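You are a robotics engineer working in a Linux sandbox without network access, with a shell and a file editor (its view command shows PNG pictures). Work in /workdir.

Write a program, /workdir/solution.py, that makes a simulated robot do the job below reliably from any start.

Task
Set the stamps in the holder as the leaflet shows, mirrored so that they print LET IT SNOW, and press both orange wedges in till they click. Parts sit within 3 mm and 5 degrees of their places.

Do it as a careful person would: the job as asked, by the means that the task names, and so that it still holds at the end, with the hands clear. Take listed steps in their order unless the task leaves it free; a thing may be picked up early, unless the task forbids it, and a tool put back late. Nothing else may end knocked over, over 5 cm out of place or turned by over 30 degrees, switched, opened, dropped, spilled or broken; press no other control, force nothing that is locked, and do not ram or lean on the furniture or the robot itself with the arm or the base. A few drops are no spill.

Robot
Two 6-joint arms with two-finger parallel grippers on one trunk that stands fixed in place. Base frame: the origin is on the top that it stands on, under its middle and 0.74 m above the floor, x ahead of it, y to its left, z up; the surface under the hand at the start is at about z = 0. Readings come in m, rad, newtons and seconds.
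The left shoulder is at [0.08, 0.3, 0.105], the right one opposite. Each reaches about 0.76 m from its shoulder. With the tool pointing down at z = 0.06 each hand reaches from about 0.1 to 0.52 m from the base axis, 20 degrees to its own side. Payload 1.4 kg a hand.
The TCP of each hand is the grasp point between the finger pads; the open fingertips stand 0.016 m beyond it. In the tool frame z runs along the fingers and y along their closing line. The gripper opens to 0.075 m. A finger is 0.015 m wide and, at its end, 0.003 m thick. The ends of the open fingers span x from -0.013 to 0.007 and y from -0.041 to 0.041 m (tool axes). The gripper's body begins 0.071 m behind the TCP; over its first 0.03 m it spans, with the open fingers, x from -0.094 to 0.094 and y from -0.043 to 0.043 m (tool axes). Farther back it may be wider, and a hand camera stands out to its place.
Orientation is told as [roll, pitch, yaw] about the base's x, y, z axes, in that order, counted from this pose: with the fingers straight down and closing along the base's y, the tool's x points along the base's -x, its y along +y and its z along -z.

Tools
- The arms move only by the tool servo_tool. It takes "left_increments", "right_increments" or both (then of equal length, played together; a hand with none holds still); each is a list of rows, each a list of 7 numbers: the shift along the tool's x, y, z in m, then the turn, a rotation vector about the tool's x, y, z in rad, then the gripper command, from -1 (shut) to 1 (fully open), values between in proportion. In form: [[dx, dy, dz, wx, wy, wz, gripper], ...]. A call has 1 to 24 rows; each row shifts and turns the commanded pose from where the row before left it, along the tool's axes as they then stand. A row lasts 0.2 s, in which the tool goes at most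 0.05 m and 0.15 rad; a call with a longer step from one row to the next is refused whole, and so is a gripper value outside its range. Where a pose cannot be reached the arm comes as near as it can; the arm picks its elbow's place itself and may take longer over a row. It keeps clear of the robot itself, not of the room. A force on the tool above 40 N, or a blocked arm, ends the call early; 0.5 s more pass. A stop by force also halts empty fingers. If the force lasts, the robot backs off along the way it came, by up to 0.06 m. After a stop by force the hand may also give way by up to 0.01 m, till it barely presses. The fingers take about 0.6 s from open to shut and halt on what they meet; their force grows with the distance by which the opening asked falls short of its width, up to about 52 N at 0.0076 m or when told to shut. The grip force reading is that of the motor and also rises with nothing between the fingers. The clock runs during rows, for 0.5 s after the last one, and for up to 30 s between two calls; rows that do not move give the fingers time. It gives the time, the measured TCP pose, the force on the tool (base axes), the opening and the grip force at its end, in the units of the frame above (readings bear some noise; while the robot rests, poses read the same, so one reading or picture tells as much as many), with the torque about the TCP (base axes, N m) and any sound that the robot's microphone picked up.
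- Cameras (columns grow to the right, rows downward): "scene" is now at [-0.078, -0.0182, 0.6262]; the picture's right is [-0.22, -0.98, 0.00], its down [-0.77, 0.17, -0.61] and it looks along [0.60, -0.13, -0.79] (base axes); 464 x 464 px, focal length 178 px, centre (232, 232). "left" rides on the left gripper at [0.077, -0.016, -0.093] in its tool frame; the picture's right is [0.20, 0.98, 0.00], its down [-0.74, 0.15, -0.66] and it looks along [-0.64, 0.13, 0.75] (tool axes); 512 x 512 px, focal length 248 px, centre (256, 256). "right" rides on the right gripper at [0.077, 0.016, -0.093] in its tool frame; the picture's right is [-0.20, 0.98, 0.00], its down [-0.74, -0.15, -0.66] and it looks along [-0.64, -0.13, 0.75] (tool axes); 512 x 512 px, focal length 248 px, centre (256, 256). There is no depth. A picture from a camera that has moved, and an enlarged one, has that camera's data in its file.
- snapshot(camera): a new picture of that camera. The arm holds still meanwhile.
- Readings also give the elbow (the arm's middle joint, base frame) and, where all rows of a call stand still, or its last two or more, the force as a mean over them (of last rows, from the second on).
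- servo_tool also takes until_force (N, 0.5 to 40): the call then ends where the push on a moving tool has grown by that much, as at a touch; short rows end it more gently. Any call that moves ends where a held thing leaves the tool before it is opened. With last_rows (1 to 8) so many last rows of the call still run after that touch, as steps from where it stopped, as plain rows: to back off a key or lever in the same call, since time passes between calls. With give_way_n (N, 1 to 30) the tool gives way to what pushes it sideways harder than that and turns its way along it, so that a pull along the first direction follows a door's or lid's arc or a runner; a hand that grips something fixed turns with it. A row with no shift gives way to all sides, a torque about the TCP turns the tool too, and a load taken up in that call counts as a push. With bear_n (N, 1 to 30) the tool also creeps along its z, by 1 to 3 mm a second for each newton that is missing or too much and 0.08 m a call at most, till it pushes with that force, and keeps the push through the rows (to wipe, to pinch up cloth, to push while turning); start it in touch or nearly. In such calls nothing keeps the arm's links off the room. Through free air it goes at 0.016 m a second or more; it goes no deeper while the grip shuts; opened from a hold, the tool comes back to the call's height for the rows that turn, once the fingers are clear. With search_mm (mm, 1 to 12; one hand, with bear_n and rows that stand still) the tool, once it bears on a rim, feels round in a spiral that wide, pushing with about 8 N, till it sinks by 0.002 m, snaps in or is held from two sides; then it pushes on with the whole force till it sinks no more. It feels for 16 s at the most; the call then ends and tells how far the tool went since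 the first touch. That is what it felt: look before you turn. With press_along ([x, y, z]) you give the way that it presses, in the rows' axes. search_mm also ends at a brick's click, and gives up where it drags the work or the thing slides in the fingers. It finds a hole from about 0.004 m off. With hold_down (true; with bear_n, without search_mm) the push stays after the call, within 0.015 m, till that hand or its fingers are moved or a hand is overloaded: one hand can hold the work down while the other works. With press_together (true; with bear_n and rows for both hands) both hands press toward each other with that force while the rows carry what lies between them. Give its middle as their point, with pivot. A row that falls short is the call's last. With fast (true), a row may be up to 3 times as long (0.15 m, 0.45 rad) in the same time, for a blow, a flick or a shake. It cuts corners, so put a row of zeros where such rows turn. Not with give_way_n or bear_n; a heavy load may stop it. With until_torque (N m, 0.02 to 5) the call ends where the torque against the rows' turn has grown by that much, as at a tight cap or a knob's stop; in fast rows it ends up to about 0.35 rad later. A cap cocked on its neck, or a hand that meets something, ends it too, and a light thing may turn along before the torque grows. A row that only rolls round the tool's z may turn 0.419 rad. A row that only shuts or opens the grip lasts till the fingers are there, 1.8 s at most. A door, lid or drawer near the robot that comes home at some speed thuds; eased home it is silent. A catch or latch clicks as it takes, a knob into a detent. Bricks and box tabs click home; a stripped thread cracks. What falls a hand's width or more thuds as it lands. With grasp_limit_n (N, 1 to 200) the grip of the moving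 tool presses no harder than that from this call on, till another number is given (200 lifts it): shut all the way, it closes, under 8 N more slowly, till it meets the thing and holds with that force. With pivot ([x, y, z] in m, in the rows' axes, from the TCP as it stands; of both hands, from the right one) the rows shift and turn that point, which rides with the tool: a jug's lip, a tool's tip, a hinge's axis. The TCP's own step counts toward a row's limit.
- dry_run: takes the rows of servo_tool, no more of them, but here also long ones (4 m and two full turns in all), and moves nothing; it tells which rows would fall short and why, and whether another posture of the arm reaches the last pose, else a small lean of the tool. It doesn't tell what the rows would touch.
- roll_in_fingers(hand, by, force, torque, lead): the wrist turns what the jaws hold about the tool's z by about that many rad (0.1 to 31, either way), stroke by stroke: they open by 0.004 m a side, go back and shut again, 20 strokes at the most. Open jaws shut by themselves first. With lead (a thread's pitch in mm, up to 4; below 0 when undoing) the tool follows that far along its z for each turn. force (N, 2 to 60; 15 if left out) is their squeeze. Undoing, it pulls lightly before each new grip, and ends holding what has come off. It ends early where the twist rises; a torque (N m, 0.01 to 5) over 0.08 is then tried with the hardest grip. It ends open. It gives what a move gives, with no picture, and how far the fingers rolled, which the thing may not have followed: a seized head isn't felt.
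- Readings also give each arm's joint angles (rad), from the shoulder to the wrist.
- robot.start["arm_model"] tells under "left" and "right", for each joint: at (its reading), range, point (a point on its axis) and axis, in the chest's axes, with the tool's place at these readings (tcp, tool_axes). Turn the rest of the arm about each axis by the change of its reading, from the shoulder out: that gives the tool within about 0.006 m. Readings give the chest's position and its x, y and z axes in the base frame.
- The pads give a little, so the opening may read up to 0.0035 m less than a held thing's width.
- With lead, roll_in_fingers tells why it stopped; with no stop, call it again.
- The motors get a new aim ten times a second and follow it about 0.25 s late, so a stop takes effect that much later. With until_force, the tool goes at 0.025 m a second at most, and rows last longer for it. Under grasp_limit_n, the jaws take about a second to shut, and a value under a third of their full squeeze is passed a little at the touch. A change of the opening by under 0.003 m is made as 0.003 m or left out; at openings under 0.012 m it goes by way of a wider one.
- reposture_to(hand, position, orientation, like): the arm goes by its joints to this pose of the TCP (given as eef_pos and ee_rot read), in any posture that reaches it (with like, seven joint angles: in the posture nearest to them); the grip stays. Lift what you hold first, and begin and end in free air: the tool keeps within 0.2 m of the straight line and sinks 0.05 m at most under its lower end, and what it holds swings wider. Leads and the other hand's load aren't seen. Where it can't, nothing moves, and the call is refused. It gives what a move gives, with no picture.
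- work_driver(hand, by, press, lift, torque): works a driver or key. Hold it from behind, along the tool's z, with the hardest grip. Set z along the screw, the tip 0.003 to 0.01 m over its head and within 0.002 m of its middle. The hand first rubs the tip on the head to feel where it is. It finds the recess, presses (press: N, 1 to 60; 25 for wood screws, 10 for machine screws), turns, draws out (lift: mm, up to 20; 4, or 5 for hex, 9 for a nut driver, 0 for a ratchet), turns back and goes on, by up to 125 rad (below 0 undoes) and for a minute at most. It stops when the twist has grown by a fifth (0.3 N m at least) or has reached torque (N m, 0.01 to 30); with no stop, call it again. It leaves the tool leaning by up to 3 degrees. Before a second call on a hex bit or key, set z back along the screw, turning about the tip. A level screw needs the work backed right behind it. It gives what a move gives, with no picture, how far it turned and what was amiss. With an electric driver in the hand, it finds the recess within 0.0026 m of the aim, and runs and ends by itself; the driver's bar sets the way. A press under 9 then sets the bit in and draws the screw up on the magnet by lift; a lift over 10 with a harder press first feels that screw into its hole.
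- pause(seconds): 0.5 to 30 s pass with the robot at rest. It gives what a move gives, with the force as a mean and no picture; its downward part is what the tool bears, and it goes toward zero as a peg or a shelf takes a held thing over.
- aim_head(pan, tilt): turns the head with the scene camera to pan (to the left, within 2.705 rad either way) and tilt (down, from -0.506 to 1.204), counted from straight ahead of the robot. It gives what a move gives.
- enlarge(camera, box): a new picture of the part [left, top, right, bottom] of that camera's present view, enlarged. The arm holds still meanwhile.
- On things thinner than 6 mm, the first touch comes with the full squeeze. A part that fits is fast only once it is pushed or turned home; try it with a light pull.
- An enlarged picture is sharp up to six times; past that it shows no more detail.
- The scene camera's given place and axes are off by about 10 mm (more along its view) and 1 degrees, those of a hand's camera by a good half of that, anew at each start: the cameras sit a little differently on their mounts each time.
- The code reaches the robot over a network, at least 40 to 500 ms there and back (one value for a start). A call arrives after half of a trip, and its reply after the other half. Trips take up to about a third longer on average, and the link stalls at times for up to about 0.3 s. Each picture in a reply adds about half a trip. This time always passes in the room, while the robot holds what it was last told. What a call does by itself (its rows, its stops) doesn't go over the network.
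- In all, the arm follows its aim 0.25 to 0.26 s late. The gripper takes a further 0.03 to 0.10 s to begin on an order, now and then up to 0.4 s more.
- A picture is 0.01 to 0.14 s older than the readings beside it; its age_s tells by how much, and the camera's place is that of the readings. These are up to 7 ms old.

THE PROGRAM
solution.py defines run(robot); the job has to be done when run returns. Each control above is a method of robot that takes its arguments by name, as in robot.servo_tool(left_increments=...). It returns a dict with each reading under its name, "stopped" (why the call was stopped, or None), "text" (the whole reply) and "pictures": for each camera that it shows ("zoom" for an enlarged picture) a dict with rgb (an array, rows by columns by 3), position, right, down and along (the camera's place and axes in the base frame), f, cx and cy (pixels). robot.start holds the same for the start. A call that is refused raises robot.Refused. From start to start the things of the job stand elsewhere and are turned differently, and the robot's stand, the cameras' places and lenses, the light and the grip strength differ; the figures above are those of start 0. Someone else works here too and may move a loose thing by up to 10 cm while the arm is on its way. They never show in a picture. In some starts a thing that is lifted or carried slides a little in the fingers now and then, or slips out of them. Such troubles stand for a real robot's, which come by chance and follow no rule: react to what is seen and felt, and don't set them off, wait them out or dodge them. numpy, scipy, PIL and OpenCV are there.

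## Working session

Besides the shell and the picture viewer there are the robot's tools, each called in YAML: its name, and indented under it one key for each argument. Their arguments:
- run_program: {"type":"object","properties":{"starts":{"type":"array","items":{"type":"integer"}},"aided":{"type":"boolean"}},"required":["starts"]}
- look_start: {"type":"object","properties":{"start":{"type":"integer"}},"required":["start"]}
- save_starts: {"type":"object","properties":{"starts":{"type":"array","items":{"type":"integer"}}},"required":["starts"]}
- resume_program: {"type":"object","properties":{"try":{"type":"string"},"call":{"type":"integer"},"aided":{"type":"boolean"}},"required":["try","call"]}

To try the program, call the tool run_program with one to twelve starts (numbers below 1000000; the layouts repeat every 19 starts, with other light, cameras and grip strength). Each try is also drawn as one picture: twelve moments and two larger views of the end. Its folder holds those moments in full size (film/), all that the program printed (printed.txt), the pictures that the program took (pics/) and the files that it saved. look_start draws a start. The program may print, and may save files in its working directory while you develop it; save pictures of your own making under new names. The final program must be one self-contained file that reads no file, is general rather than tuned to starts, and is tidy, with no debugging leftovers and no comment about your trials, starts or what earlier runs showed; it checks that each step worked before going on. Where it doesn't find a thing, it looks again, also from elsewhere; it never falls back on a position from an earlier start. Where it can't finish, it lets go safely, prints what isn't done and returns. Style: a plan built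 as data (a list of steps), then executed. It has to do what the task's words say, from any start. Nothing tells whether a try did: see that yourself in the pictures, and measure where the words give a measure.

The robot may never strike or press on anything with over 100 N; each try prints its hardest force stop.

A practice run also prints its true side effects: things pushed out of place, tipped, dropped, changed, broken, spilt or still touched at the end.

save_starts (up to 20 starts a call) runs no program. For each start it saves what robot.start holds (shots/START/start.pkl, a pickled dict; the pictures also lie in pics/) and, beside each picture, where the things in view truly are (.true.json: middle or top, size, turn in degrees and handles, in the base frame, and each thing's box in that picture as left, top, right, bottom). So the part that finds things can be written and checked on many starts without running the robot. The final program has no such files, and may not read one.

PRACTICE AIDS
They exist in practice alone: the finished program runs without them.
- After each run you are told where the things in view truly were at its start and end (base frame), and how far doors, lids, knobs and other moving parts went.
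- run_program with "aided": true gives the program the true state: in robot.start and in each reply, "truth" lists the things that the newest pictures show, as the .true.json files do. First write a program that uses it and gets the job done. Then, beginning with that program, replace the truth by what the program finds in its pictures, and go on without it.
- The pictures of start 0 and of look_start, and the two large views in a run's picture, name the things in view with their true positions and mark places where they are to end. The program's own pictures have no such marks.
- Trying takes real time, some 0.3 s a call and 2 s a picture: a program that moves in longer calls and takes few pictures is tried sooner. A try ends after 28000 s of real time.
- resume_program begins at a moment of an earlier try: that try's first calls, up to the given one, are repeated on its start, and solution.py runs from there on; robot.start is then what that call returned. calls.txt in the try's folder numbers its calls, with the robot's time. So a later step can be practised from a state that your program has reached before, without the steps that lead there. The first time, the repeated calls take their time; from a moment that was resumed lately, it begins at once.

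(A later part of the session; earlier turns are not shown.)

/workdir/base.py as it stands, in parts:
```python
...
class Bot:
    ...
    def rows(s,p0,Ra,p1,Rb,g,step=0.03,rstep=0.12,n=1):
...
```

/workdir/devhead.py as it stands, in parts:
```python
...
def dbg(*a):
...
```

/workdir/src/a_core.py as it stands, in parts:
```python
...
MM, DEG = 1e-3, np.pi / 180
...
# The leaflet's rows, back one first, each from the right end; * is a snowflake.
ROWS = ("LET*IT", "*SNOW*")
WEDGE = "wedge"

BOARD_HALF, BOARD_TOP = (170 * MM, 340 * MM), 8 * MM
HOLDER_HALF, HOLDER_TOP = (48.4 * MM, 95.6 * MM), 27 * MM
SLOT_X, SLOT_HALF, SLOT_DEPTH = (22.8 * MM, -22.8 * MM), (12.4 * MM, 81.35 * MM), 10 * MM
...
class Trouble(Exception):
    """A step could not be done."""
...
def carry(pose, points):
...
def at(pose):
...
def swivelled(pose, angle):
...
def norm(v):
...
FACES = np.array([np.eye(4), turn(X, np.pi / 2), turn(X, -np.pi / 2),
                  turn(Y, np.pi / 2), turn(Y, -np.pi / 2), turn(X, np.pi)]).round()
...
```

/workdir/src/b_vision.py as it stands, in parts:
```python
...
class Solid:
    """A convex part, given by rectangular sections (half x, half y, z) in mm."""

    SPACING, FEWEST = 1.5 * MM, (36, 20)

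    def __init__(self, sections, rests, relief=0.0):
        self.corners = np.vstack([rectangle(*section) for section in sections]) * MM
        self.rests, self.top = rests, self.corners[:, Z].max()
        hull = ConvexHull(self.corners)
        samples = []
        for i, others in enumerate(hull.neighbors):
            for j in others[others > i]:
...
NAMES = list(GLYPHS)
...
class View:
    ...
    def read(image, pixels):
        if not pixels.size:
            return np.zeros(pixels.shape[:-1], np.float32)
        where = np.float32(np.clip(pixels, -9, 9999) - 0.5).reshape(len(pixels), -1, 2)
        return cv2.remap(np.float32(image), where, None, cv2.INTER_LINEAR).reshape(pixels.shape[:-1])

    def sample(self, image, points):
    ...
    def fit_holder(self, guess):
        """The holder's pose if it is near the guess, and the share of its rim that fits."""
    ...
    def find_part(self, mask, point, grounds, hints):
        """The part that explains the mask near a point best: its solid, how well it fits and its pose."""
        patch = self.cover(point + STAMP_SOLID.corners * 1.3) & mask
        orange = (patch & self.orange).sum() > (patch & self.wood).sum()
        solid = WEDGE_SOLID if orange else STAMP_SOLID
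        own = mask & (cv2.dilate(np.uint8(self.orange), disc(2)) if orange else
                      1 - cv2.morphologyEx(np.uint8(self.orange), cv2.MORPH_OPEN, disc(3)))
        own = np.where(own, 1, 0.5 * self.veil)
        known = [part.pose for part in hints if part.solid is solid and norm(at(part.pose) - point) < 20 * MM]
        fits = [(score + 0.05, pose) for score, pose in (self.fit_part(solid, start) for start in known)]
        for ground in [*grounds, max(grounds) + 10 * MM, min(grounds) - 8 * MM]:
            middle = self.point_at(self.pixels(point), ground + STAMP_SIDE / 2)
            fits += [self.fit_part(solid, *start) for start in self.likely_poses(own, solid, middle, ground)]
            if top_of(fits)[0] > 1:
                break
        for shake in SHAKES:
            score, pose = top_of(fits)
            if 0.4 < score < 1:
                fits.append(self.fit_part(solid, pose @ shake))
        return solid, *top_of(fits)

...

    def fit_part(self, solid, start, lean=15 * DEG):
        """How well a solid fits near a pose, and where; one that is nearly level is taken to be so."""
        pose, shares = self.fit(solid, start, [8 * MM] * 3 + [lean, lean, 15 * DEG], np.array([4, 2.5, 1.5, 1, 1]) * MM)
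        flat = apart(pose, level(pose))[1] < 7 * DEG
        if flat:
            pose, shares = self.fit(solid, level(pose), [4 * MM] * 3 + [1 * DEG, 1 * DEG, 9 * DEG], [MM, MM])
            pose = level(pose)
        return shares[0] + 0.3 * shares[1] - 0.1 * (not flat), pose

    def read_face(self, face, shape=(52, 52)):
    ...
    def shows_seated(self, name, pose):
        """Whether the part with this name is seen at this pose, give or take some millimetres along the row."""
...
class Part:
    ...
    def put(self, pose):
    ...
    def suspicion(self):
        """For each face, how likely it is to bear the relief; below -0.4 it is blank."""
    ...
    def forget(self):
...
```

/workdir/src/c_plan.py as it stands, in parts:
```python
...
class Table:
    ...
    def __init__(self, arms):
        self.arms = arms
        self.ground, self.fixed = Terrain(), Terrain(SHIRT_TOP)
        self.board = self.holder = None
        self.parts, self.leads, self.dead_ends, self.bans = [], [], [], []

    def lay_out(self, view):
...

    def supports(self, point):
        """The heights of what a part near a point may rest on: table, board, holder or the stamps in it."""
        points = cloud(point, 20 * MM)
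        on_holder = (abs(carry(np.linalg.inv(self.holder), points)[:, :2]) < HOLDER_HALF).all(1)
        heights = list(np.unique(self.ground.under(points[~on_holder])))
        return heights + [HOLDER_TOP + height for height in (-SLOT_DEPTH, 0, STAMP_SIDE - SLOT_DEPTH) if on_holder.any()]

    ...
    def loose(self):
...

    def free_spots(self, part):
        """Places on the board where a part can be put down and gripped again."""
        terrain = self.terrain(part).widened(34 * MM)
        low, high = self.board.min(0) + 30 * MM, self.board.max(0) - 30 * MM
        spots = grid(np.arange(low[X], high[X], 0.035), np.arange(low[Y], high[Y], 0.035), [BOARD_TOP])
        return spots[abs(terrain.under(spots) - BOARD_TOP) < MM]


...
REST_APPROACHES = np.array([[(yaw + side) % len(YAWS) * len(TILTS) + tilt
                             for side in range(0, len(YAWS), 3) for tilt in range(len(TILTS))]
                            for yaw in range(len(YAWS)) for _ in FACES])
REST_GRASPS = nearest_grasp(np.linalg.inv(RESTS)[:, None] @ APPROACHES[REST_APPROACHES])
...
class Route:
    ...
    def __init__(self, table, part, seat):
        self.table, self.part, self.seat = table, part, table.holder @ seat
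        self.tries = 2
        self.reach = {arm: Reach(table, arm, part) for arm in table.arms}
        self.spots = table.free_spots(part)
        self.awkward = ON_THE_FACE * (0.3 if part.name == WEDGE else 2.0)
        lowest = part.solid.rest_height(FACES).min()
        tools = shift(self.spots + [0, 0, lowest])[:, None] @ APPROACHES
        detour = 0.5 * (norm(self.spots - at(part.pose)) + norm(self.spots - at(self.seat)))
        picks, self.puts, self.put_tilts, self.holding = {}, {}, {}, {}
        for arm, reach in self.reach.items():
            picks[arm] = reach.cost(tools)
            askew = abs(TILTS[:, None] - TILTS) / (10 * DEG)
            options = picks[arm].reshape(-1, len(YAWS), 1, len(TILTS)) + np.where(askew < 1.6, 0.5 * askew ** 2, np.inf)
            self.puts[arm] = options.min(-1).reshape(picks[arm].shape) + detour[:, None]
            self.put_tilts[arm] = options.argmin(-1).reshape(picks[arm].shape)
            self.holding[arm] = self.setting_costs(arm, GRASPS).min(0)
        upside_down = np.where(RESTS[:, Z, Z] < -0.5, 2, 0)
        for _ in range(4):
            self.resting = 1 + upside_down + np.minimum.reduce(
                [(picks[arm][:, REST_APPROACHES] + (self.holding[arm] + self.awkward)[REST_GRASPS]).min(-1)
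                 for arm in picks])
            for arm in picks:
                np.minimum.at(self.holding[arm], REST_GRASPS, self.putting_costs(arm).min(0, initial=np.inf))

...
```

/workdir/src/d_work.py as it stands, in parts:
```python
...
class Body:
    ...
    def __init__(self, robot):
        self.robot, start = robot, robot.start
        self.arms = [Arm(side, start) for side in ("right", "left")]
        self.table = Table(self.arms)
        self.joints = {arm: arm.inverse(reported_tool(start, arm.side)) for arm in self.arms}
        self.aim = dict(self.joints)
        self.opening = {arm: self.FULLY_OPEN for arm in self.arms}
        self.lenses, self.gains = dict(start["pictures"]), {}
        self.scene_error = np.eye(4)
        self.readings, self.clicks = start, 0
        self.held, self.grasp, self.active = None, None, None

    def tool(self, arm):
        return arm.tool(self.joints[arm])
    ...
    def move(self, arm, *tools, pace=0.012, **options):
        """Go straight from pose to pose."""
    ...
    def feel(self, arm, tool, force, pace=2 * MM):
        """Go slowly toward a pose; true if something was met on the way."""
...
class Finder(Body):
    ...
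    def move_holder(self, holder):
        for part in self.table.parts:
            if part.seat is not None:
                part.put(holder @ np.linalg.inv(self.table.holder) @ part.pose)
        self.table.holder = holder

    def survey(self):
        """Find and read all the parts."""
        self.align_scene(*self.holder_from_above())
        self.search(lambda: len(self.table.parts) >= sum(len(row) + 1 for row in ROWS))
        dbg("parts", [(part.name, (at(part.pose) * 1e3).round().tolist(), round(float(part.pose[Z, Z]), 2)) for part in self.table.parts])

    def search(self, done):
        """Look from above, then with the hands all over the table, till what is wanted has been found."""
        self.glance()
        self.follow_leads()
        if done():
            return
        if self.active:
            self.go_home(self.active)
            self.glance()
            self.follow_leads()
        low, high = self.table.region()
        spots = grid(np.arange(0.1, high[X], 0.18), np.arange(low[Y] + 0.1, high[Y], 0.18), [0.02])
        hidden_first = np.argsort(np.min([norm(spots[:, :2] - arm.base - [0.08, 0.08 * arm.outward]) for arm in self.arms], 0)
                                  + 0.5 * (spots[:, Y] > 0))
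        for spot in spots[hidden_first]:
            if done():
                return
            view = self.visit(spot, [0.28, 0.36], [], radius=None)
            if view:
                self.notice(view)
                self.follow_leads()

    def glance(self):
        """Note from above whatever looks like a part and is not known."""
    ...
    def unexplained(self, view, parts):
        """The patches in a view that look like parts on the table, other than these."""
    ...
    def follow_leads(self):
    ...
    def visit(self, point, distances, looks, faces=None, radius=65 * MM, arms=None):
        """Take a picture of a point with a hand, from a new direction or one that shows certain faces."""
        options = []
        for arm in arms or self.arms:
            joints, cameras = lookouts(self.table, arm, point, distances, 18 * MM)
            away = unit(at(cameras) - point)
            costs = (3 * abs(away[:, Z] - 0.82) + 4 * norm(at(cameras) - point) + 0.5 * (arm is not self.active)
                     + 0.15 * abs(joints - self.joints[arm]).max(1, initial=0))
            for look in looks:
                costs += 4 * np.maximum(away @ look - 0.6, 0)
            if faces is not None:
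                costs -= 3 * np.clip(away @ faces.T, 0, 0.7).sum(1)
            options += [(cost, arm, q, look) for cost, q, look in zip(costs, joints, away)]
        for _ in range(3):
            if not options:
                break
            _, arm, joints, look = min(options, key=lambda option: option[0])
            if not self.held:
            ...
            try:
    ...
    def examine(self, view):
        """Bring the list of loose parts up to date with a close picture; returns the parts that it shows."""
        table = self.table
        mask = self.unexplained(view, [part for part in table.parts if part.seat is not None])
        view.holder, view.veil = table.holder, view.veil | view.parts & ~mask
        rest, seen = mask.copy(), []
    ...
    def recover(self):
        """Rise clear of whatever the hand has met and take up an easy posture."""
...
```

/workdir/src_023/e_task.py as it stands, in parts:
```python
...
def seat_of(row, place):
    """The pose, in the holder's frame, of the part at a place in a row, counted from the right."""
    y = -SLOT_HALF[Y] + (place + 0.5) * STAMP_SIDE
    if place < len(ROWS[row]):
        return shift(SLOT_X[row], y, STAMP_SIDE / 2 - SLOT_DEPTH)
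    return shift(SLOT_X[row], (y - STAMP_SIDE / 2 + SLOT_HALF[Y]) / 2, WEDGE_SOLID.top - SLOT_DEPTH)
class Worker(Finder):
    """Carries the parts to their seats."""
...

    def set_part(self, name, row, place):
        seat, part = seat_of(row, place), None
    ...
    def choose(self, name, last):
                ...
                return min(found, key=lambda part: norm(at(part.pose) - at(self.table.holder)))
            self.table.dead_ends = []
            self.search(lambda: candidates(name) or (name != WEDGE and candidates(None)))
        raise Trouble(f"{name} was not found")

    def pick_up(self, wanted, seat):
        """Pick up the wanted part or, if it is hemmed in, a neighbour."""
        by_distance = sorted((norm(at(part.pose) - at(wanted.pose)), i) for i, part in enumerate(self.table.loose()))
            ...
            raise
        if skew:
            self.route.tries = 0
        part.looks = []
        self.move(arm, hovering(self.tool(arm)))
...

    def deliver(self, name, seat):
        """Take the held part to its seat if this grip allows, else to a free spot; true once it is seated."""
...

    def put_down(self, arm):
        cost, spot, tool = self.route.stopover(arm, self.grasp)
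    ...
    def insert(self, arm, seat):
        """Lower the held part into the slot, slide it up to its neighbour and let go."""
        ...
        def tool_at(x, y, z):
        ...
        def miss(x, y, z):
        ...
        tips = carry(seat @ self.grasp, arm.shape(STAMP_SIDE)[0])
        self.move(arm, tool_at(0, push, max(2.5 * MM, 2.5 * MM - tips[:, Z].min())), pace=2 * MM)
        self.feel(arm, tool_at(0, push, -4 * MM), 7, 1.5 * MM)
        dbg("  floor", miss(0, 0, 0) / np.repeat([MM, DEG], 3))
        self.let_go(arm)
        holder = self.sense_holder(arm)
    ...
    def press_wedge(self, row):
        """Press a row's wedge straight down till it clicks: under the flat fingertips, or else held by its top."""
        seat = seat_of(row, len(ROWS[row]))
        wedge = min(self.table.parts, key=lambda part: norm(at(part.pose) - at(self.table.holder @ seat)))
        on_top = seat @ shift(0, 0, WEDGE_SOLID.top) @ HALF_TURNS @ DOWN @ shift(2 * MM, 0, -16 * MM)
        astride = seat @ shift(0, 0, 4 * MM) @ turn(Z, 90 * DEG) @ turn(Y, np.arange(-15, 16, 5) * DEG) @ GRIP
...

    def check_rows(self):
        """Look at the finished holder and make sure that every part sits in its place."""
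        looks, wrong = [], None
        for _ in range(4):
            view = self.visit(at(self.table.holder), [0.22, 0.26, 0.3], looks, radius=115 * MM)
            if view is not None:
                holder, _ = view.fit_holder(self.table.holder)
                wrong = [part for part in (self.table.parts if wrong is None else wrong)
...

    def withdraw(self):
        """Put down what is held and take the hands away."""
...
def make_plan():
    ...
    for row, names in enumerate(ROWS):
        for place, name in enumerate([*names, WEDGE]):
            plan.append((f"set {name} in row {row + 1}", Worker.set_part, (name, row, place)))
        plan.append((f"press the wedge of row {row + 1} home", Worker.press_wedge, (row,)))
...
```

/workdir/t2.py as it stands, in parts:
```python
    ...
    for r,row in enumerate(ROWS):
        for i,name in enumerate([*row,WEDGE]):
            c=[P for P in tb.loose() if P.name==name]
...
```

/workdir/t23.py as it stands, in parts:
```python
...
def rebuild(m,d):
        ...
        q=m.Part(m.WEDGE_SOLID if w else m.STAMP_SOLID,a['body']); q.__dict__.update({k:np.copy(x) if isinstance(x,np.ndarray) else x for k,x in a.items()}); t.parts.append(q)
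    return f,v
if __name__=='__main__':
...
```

View /workdir/pics/fit.png

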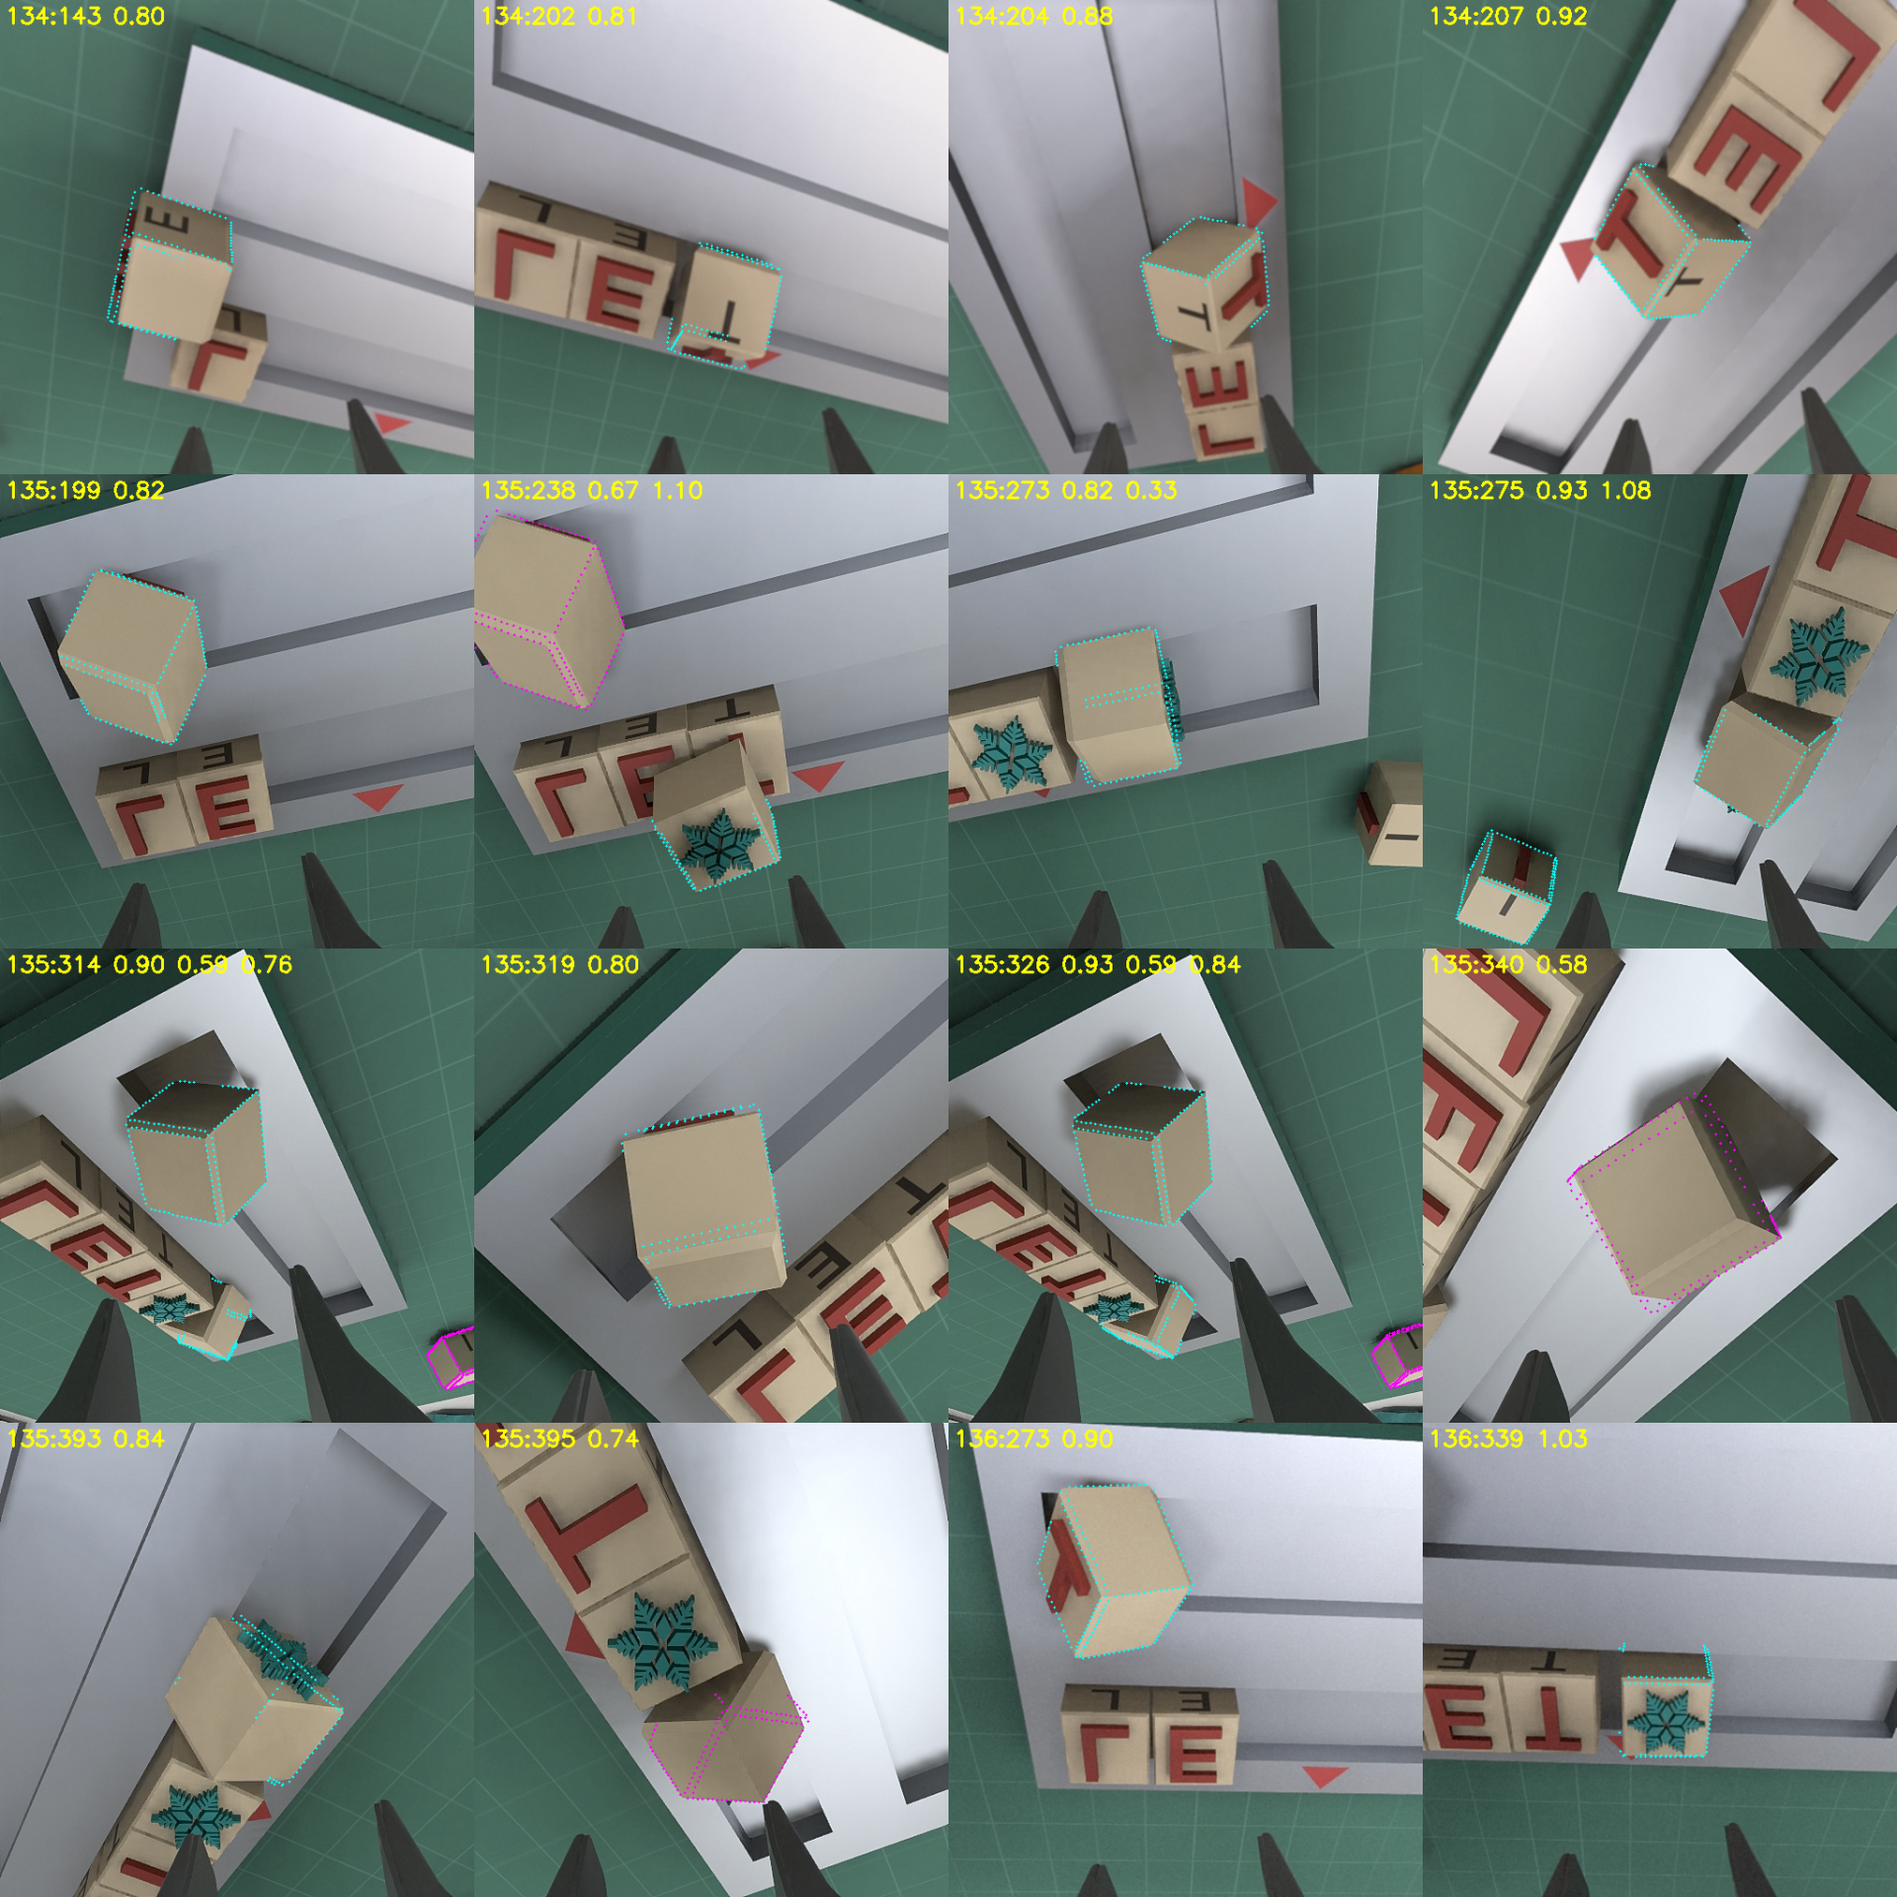

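```bash
cd /workdir; python3 - <<'EOF'
def rep(a,b):
    global s
    assert s.count(a)==1,(s.count(a),a); s=s.replace(a,b)
p='src/a_core.py'; s=open(p).read()
rep('''ROWS = ("LET*IT", "*SNOW*")
WEDGE = "wedge"
''','''WEDGE = "wedge"
ROWS = ([*"LET*IT", WEDGE], [*"*SNOW*", WEDGE])
KIT = ROWS[0] + ROWS[1]
''')
open(p,'w').write(s)

p='src/b_vision.py'; s=open(p).read()
rep("1.5 * MM, (36, 20)","1.5 * MM, (42, 20)")
rep('''        fits = [(score + 0.05, pose) for score, pose in (self.fit_part(solid, start) for start in known)]''','''        fits = [(score + 0.08, pose) for score, pose in (self.fit_part(own, solid, start) for start in known)]''')
rep("self.fit_part(solid, *start)","self.fit_part(own, solid, *start)")
rep("self.fit_part(solid, pose @ shake)","self.fit_part(own, solid, pose @ shake)")
rep("def fit_part(self, solid, start, lean=15 * DEG):","def fit_part(self, mask, solid, start, lean=15 * DEG):")
rep('''        return shares[0] + 0.3 * shares[1] - 0.1 * (not flat), pose
''','''        unfilled = 1 - self.sample(mask, carry(pose, 0.8 * solid.points)).mean()
        return shares[0] + 0.3 * shares[1] - 0.1 * (not flat) - 0.4 * unfilled, pose
''')
rep("own = np.where(own, 1, 0.5 * self.veil)","own = np.float32(np.where(own, 1, 0.5 * self.veil))")
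rep("cv2.remap(np.float32(image), where","cv2.remap(np.asarray(image, np.float32), where")
open(p,'w').write(s)

p='src/c_plan.py'; s=open(p).read()
rep('''        self.parts, self.leads, self.dead_ends, self.bans = [], [], [], []
''','''        self.parts, self.rows = [], [[] for _ in ROWS]
        self.leads, self.dead_ends, self.bans = [], [], []
''')
rep('''        on_holder = (abs(carry(np.linalg.inv(self.holder), points)[:, :2]) < HOLDER_HALF).all(1)
''','''        on_holder = self.over_holder(points)
''')
rep('''    def supports(self, point):''','''    def over_holder(self, points):
        return (abs(carry(np.linalg.inv(self.holder), points)[:, :2]) < HOLDER_HALF).all(1)

    def supports(self, point):''')
rep('''    def free_spots(self, part):''','''    def strays(self):
        """The loose parts that lie on the holder or in a slot."""
        return [part for part in self.loose() if self.over_holder(carry(part.pose, 0.5 * part.solid.corners)).any()]

    def named(self, name):
        return [part for part in self.loose() if part.name == name]

    def complete(self):
        return len(self.parts) >= len(KIT)

    def free_spots(self, part):''')
rep('''            self.resting = 1 + upside_down + np.minimum.reduce(
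                [(picks[arm][:, REST_APPROACHES] + (self.holding[arm] + self.awkward)[REST_GRASPS]).min(-1)
                 for arm in picks])
''','''            self.resting = 1 + upside_down + np.minimum.reduce(
                [(picks[arm][:, REST_APPROACHES] + np.minimum(self.holding[arm] + self.awkward, 20)[REST_GRASPS]).min(-1)
                 for arm in picks])
''')
open(p,'w').write(s)

p='src/d_work.py'; s=open(p).read()
rep('''        self.held, self.grasp, self.active = None, None, None
''','''        self.held, self.grasp, self.active = None, None, None
        self.in_doubt, self.chance = False, np.random.default_rng(0)
''')
rep("self.search(lambda: len(self.table.parts) >= sum(len(row) + 1 for row in ROWS))","self.search(self.table.complete)")
rep('''        self.glance()
        self.follow_leads()
        if done():
            return
''','''        self.table.dead_ends = []
        self.glance()
        self.follow_leads()
        if done():
            return
''')
rep('''                     + 0.15 * abs(joints - self.joints[arm]).max(1, initial=0))
''','''                     + 0.15 * abs(joints - self.joints[arm]).max(1, initial=0) + 0.25 * self.chance.random(len(joints)))
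''')
rep('''        mask = self.unexplained(view, [part for part in table.parts if part.seat is not None])
''','''        mask = self.unexplained(view, sum(table.rows, []))
''')
rep('''        for part in self.table.parts:
            if part.seat is not None:
                part.put(holder @ np.linalg.inv(self.table.holder) @ part.pose)
''','''        for part in sum(self.table.rows, []):
            part.put(holder @ part.seat)
''')
open(p,'w').write(s)

p='src/e_task.py'; s=open(p).read()
rep("    if place < len(ROWS[row]):\n","    if ROWS[row][place] != WEDGE:\n")
old=s[s.index("    def set_part(self, name, row, place):"):s.index("    def pick_up(self, wanted, seat):")]
new='''    def set_part(self, row, place):
        """Fill a place in a row, and again any earlier one that has come undone."""
        seated, part = self.table.rows[row], None
        self.in_doubt, self.clicks = ROWS[row][place] == WEDGE, 0
        for _ in range(30):
            try:
                if not self.held:
                    self.take_stock(seated)
                    part = self.choose(ROWS[row][len(seated)], part)
                    self.pick_up(part, seat_of(row, len(seated)))
                self.deliver(row)
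            except Mishap as mishap:
                dbg("MISHAP", mishap)
                self.in_doubt = True
                self.recover()
            if len(seated) > place:
                return
        raise Trouble(f"{ROWS[row][len(seated)]} could not be set")

    def take_stock(self, seated):
        """When in doubt, account for every part; a row with a fault is undone from its open end."""
        table = self.table
        self.follow_leads()
        if self.in_doubt and not table.strays():
            faults = self.misplaced(seated)
            if not table.complete():
                self.search(table.complete)
            if faults and not table.strays():
                dbg("UNDO", [part.name for part in faults])
                seated.pop().seat = None
            self.in_doubt = False
        for name in NAMES:
            if [part.name for part in table.parts].count(name) > KIT.count(name) and table.named(name):
                min(table.named(name), key=lambda part: part.match.max()).forget()

    def misplaced(self, parts):
        """Look at the holder, from several sides if need be; returns those parts that are not seen in their seats."""
        looks = []
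        for _ in range(4):
            view = self.visit(at(self.table.holder), [0.22, 0.26, 0.3], looks, radius=115 * MM)
            if view is not None:
                holder, _ = view.fit_holder(self.table.holder)
                parts = [part for part in parts if not view.shows_seated(part.name, holder @ part.seat)]
                self.examine(view)
                if not parts:
                    break
        return parts

    def choose(self, name, last):
        """The part to take next: a stray on the holder, the one in work, one with the right face or one unread."""
        table = self.table

        def candidates():
            return table.strays() or table.named(name) or (table.named(None) if name != WEDGE else [])

        for _ in range(3):
            for part in table.named(None):
                while part in candidates() and part.name is None and len(part.looks) < 2:
                    faces = (part.body @ FACES)[part.suspicion() > -0.4, :3, Z]
                    view = self.visit(at(part.pose), [0.17, 0.22, 0.3], part.looks, faces)
                    if view is None:
                        break
                    self.examine(view)
            if candidates():
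                return min(candidates(), key=lambda part: (part is not last, norm(at(part.pose) - at(table.holder))))
            self.search(candidates)
        raise Trouble(f"{name} was not found")

'''
s=s.replace(old,new)
rep('''        if skew:
            self.route.tries = 0
''','''        self.in_doubt |= part in self.table.strays()
        if skew or self.table.strays():
            self.route.tries = 0
''')
old=s[s.index("    def deliver(self, name, seat):"):s.index("    def put_down(self, arm):")]
new='''    def deliver(self, row):
        """Take the held part to the row's next seat if this grip allows, else to a free spot."""
        arm, part, seated = self.active, self.held, self.table.rows[row]
        goal = self.route.goal(arm, self.grasp) if part.name == ROWS[row][len(seated)] else None
        if goal is None:
            self.put_down(arm)
            return
        try:
            self.insert(arm, np.linalg.inv(self.table.holder) @ goal)
        except Mishap:
            self.route.tries -= 1
            if self.route.tries == 0:
                self.table.bans.append((arm, goal @ self.grasp))
            raise
        seated.append(part)

'''
s=s.replace(old,new)
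rep('''        self.move(arm, tool_at(0, push, max(2.5 * MM, 2.5 * MM - tips[:, Z].min())), pace=2 * MM)
        self.feel(arm, tool_at(0, push, -4 * MM), 7, 1.5 * MM)
        dbg("  floor", miss(0, 0, 0) / np.repeat([MM, DEG], 3))
''','''        for wiggle in np.array([0, 1.5, -1.5]) * DEG:
            self.move(arm, swivelled(tool_at(0, push, 2.5 * MM - min(tips[:, Z].min(), 0)), wiggle), pace=2 * MM)
            self.feel(arm, swivelled(tool_at(0, push, -4 * MM), wiggle), 7, 1.5 * MM)
            dbg("  floor", miss(0, 0, 0) / np.repeat([MM, DEG], 3))
            if part.name == WEDGE or (miss(0, 0, 0)[[Y, Z]] < [2 * MM, 3 * MM]).all():
                break
''')
rep('''        seat = seat_of(row, len(ROWS[row]))
        wedge = min(self.table.parts, key=lambda part: norm(at(part.pose) - at(self.table.holder @ seat)))
''','''        seat, wedge = seat_of(row, ROWS[row].index(WEDGE)), self.table.rows[row][-1]
''')
old=s[s.index("    def check_rows(self):"):s.index("    def withdraw(self):")]
new='''    def check_rows(self):
        """Make sure that every part sits in its place in the finished holder."""
        faults = self.misplaced(sum(self.table.rows, []))
        if faults:
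            raise Trouble("not seen in place: " + ", ".join(part.name for part in faults))

'''
s=s.replace(old,new)
rep('''        for place, name in enumerate([*names, WEDGE]):
            plan.append((f"set {name} in row {row + 1}", Worker.set_part, (name, row, place)))''','''        for place, name in enumerate(names):
            plan.append((f"set {name} in row {row + 1}", Worker.set_part, (row, place)))''')
open(p,'w').write(s)
EOF
python3 - <<'EOF'
p='/workdir/t23.py'; s=open(p).read()
s=s.replace("    return f,v","    t.rows=[[q for q in t.parts if q.seat is not None],[]]\n    return f,v")
open(p,'w').write(s)
EOF
sed -i 's/enumerate(\[\*row,WEDGE\])/enumerate(row)/' t2.py
(python3 t23.py src reg_new.pkl 019_ 021_ & python3 t32.py 134:143 134:202 134:204 134:207 135:199 135:238 135:273 135:275 135:314 135:319 135:326 135:340 135:393 135:395 136:273 136:339; wait); python3 t27.py reg_old.pkl reg_new.pkl | grep -v "new \*"
```

```text
385 260.9987618923187 398
019_start100 93 lost T [ 385.05 -454.73   19.68]
019_start100 235 lost None [433.32 103.31  23.23]
019_start101 82 * None 0.85 0.0 0.5 1.2 [ 135.01 -502.6    16.85] [ 134.68 -502.82   16.56]
019_start101 266 lost wedge [ 410.59 -162.51   16.82]
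019_start105 58 T None 0.88 0.88 0.2 0.0 [453.    71.35  23.54] [452.88  71.24  23.63]
019_start105 272 lost S [428.17 189.6   20.05]
021_start106 344 lost S [307.46 256.11  22.85]
021_start109 214 lost None [ 363.76 -264.7    24.89]
021_start110 206 W W 0.93 0.92 4.7 2.0 [ 383.98 -127.12   19.22] [ 380.75 -128.48   22.29]
021_start110 229 lost wedge [477.65 -92.82  15.99]
021_start110 229 lost None [406.29 185.77  17.5 ]
021_start118 275 lost wedge [ 371.98 -110.42   20.57]
[[0.08 0.03]
 [0.51 0.16]
 [1.5  1.01]]
```

View /workdir/pics/fit.png

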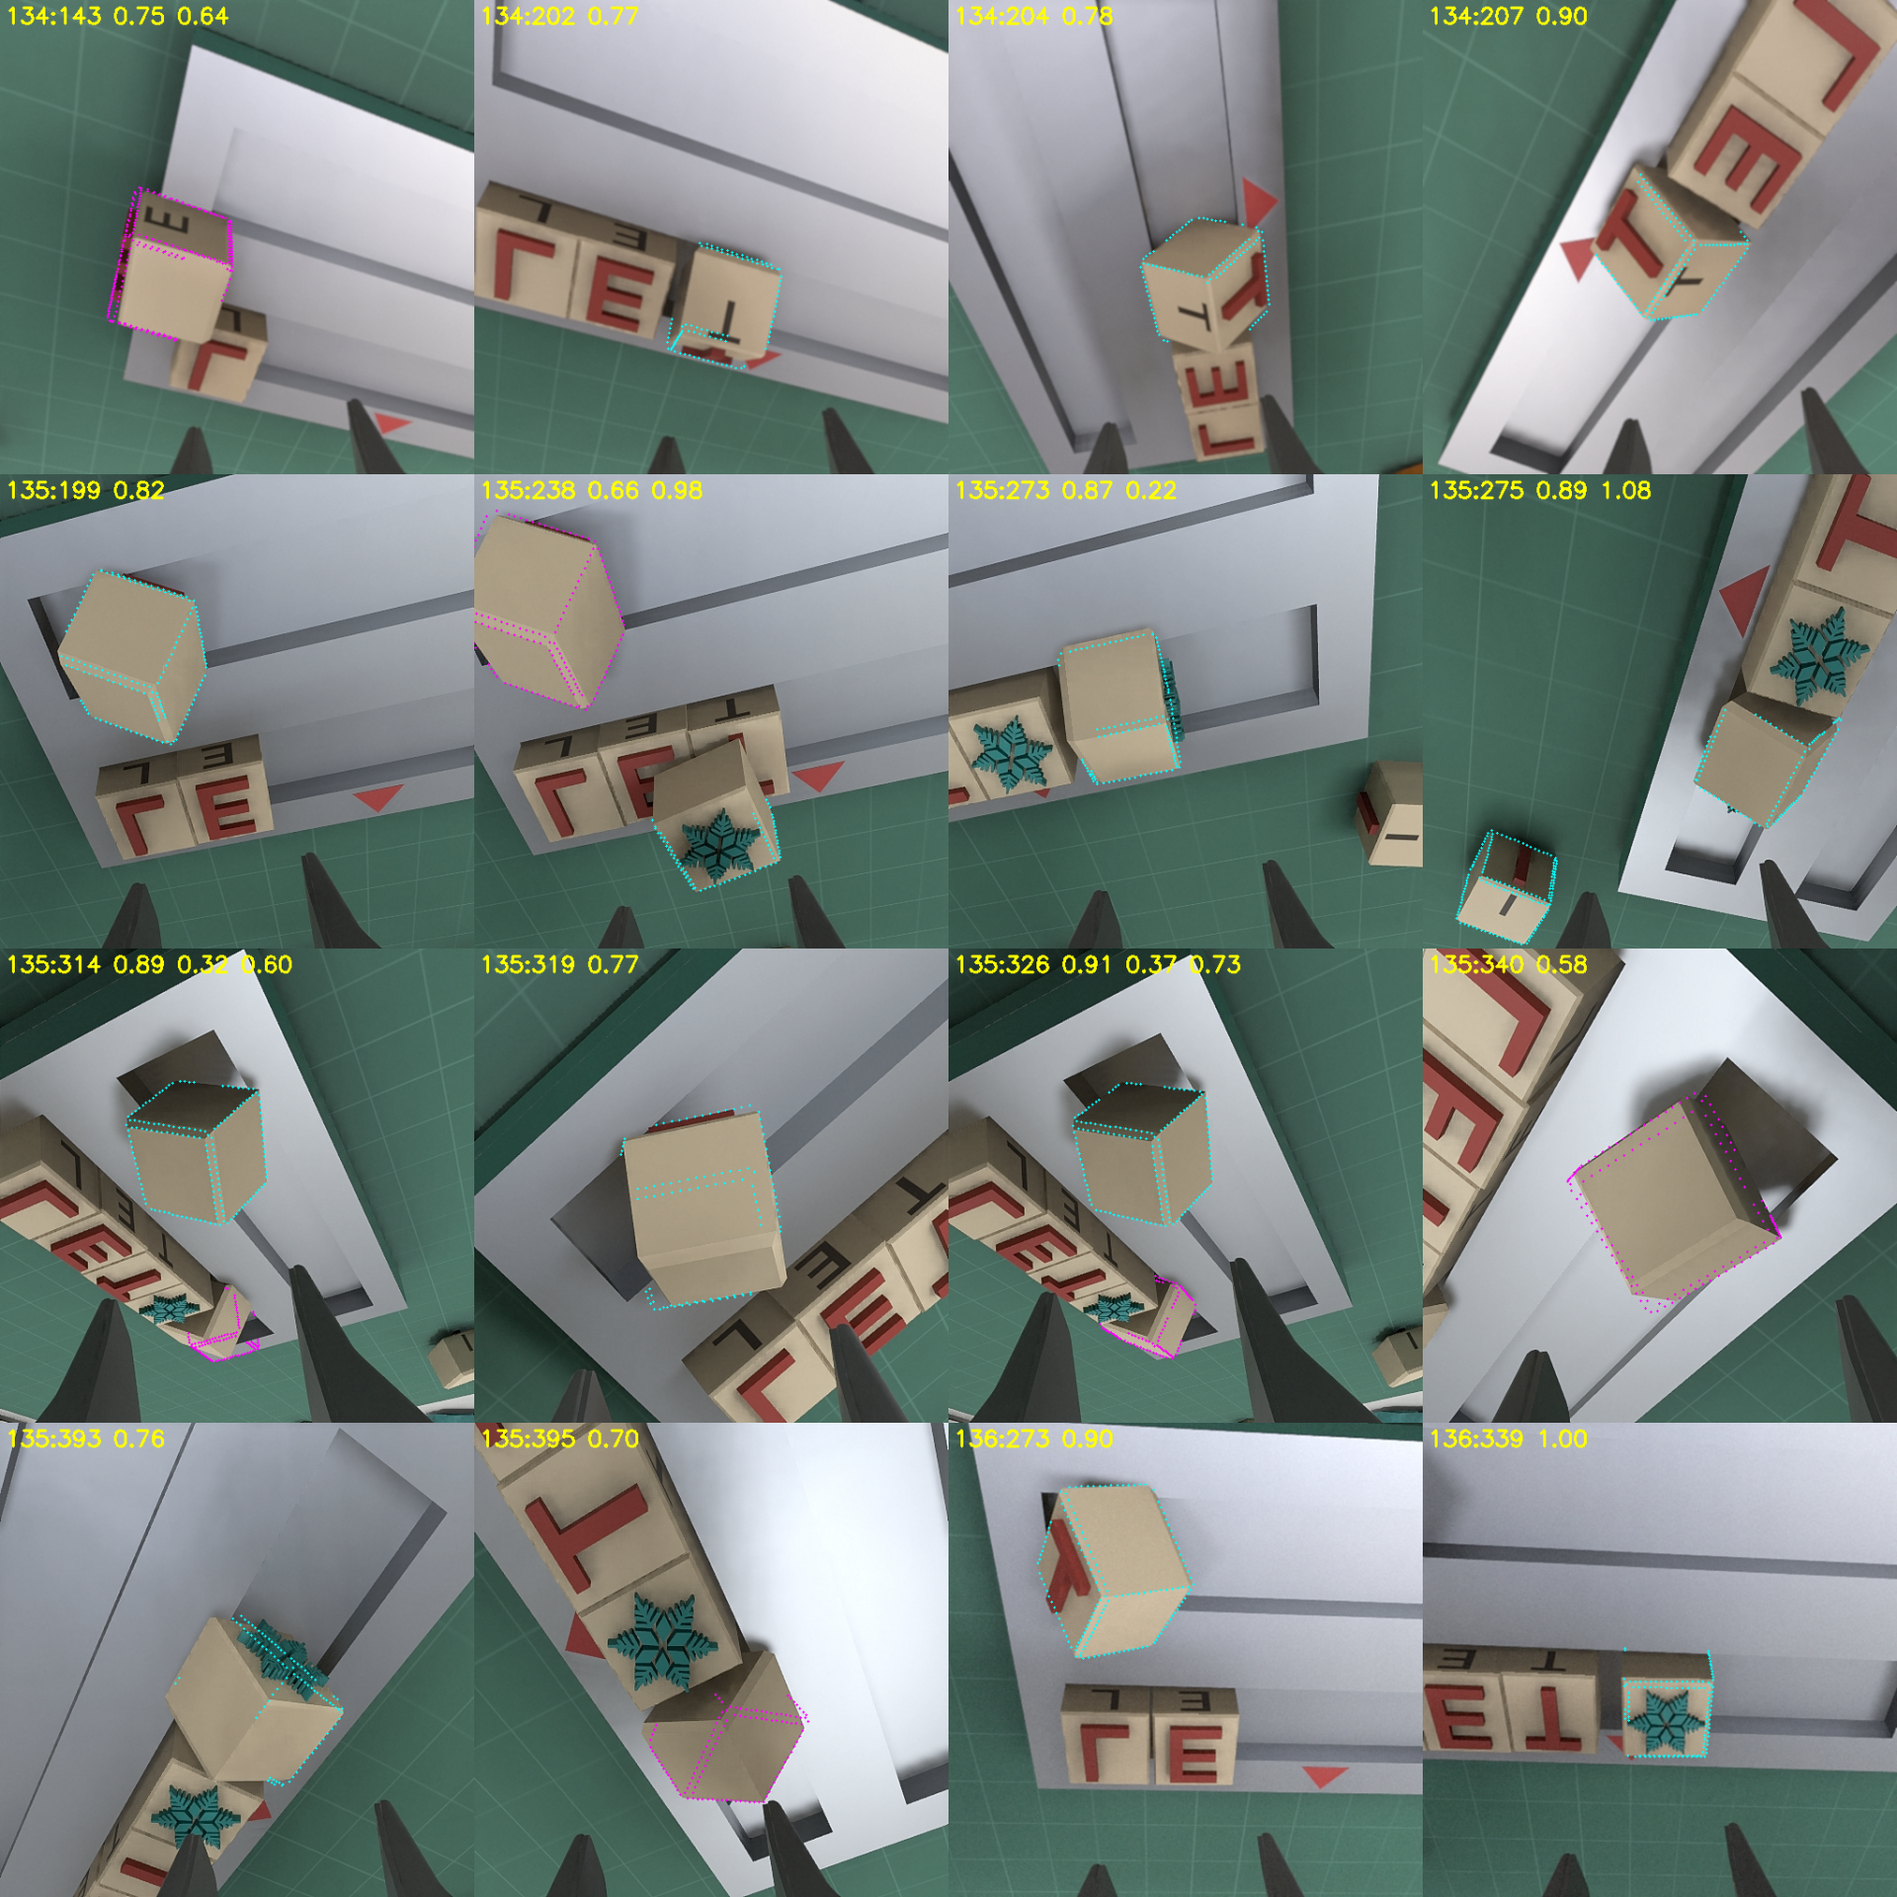

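```bash
cd /workdir; ls; wc -l src/*.py; cat mk.py; cat x_drop.py
```

```text
an1.pkl
an1.py
an2.py
an3.py
an4.py
an5.py
an6.py
an7.py
base.py
data
dev.py
devhead.py
ef.py
kin.py
mk.py
mkdata.py
mont.py
o1.txt
o19.txt
o2.txt
old_fingertips.txt
pics
reads.pkl
reg_d.pkl
reg_new.pkl
reg_old.pkl
runs
selfb.pkl
selfc.pkl
shots
solution.py
solution_dev_bak.py
src
src_019
src_021
src_023
start0
t1.py
t10.py
t11.py
t12.py
t13.py
t14.py
t15.py
t16.py
t17.py
t18.py
t19.py
t2.py
t20.py
t21.py
t22.py
t23.py
t24.py
t25.py
t26.py
t27.py
t28.py
t29.py
t3.py
t30.py
t31.py
t32.py
t4.py
t5.py
t6.py
t7.py
t8.py
t9.py
v.pkl
x_cap.py
x_drop.py
x_probe.py
x_row.py
x_self.py
x_self2.py
x_short.py
  336 src/a_core.py
  440 src/b_vision.py
  301 src/c_plan.py
  397 src/d_work.py
  345 src/e_task.py
 1819 total
import sys,glob,re
src=''.join(open(f).read() for f in sorted(glob.glob('/workdir/src/[a-e]_*.py')))
if len(sys.argv)>1 and sys.argv[1]=='final':
    src=''.join(l for l in src.splitlines(True) if not l.strip().startswith(('dbg(','keep(')))
else:
    for extra in sys.argv[1:]: src+='\n\n'+open(extra).read()
    src+='\n\n'+open('/workdir/devhead.py').read()
open('/workdir/solution.py','w').write(src)
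_insert, _state = Worker.insert, {}
def _dropping(self, arm, seat):
    rng = _state.setdefault("rng", np.random.default_rng(int(abs(self.robot.start["pictures"]["scene"]["position"][0]) * 1e6)))
    key = tuple((at(seat) * 1e3).round())
    if key not in _state:
        _state[key] = 1
        if rng.random() < 0.5:
            off = rng.uniform([-30, -40, 38], [30, 15, 65]) * MM
            dbg("DROP", self.held.name, off * 1e3)
            self.travel(arm, arm.joints_for(self.table.holder @ shift(off) @ seat @ self.grasp))
            self.set_fingers(arm, 45 * MM)
            self.set_fingers(arm, 0)
    return _insert(self, arm, seat)
Worker.insert = _dropping
```

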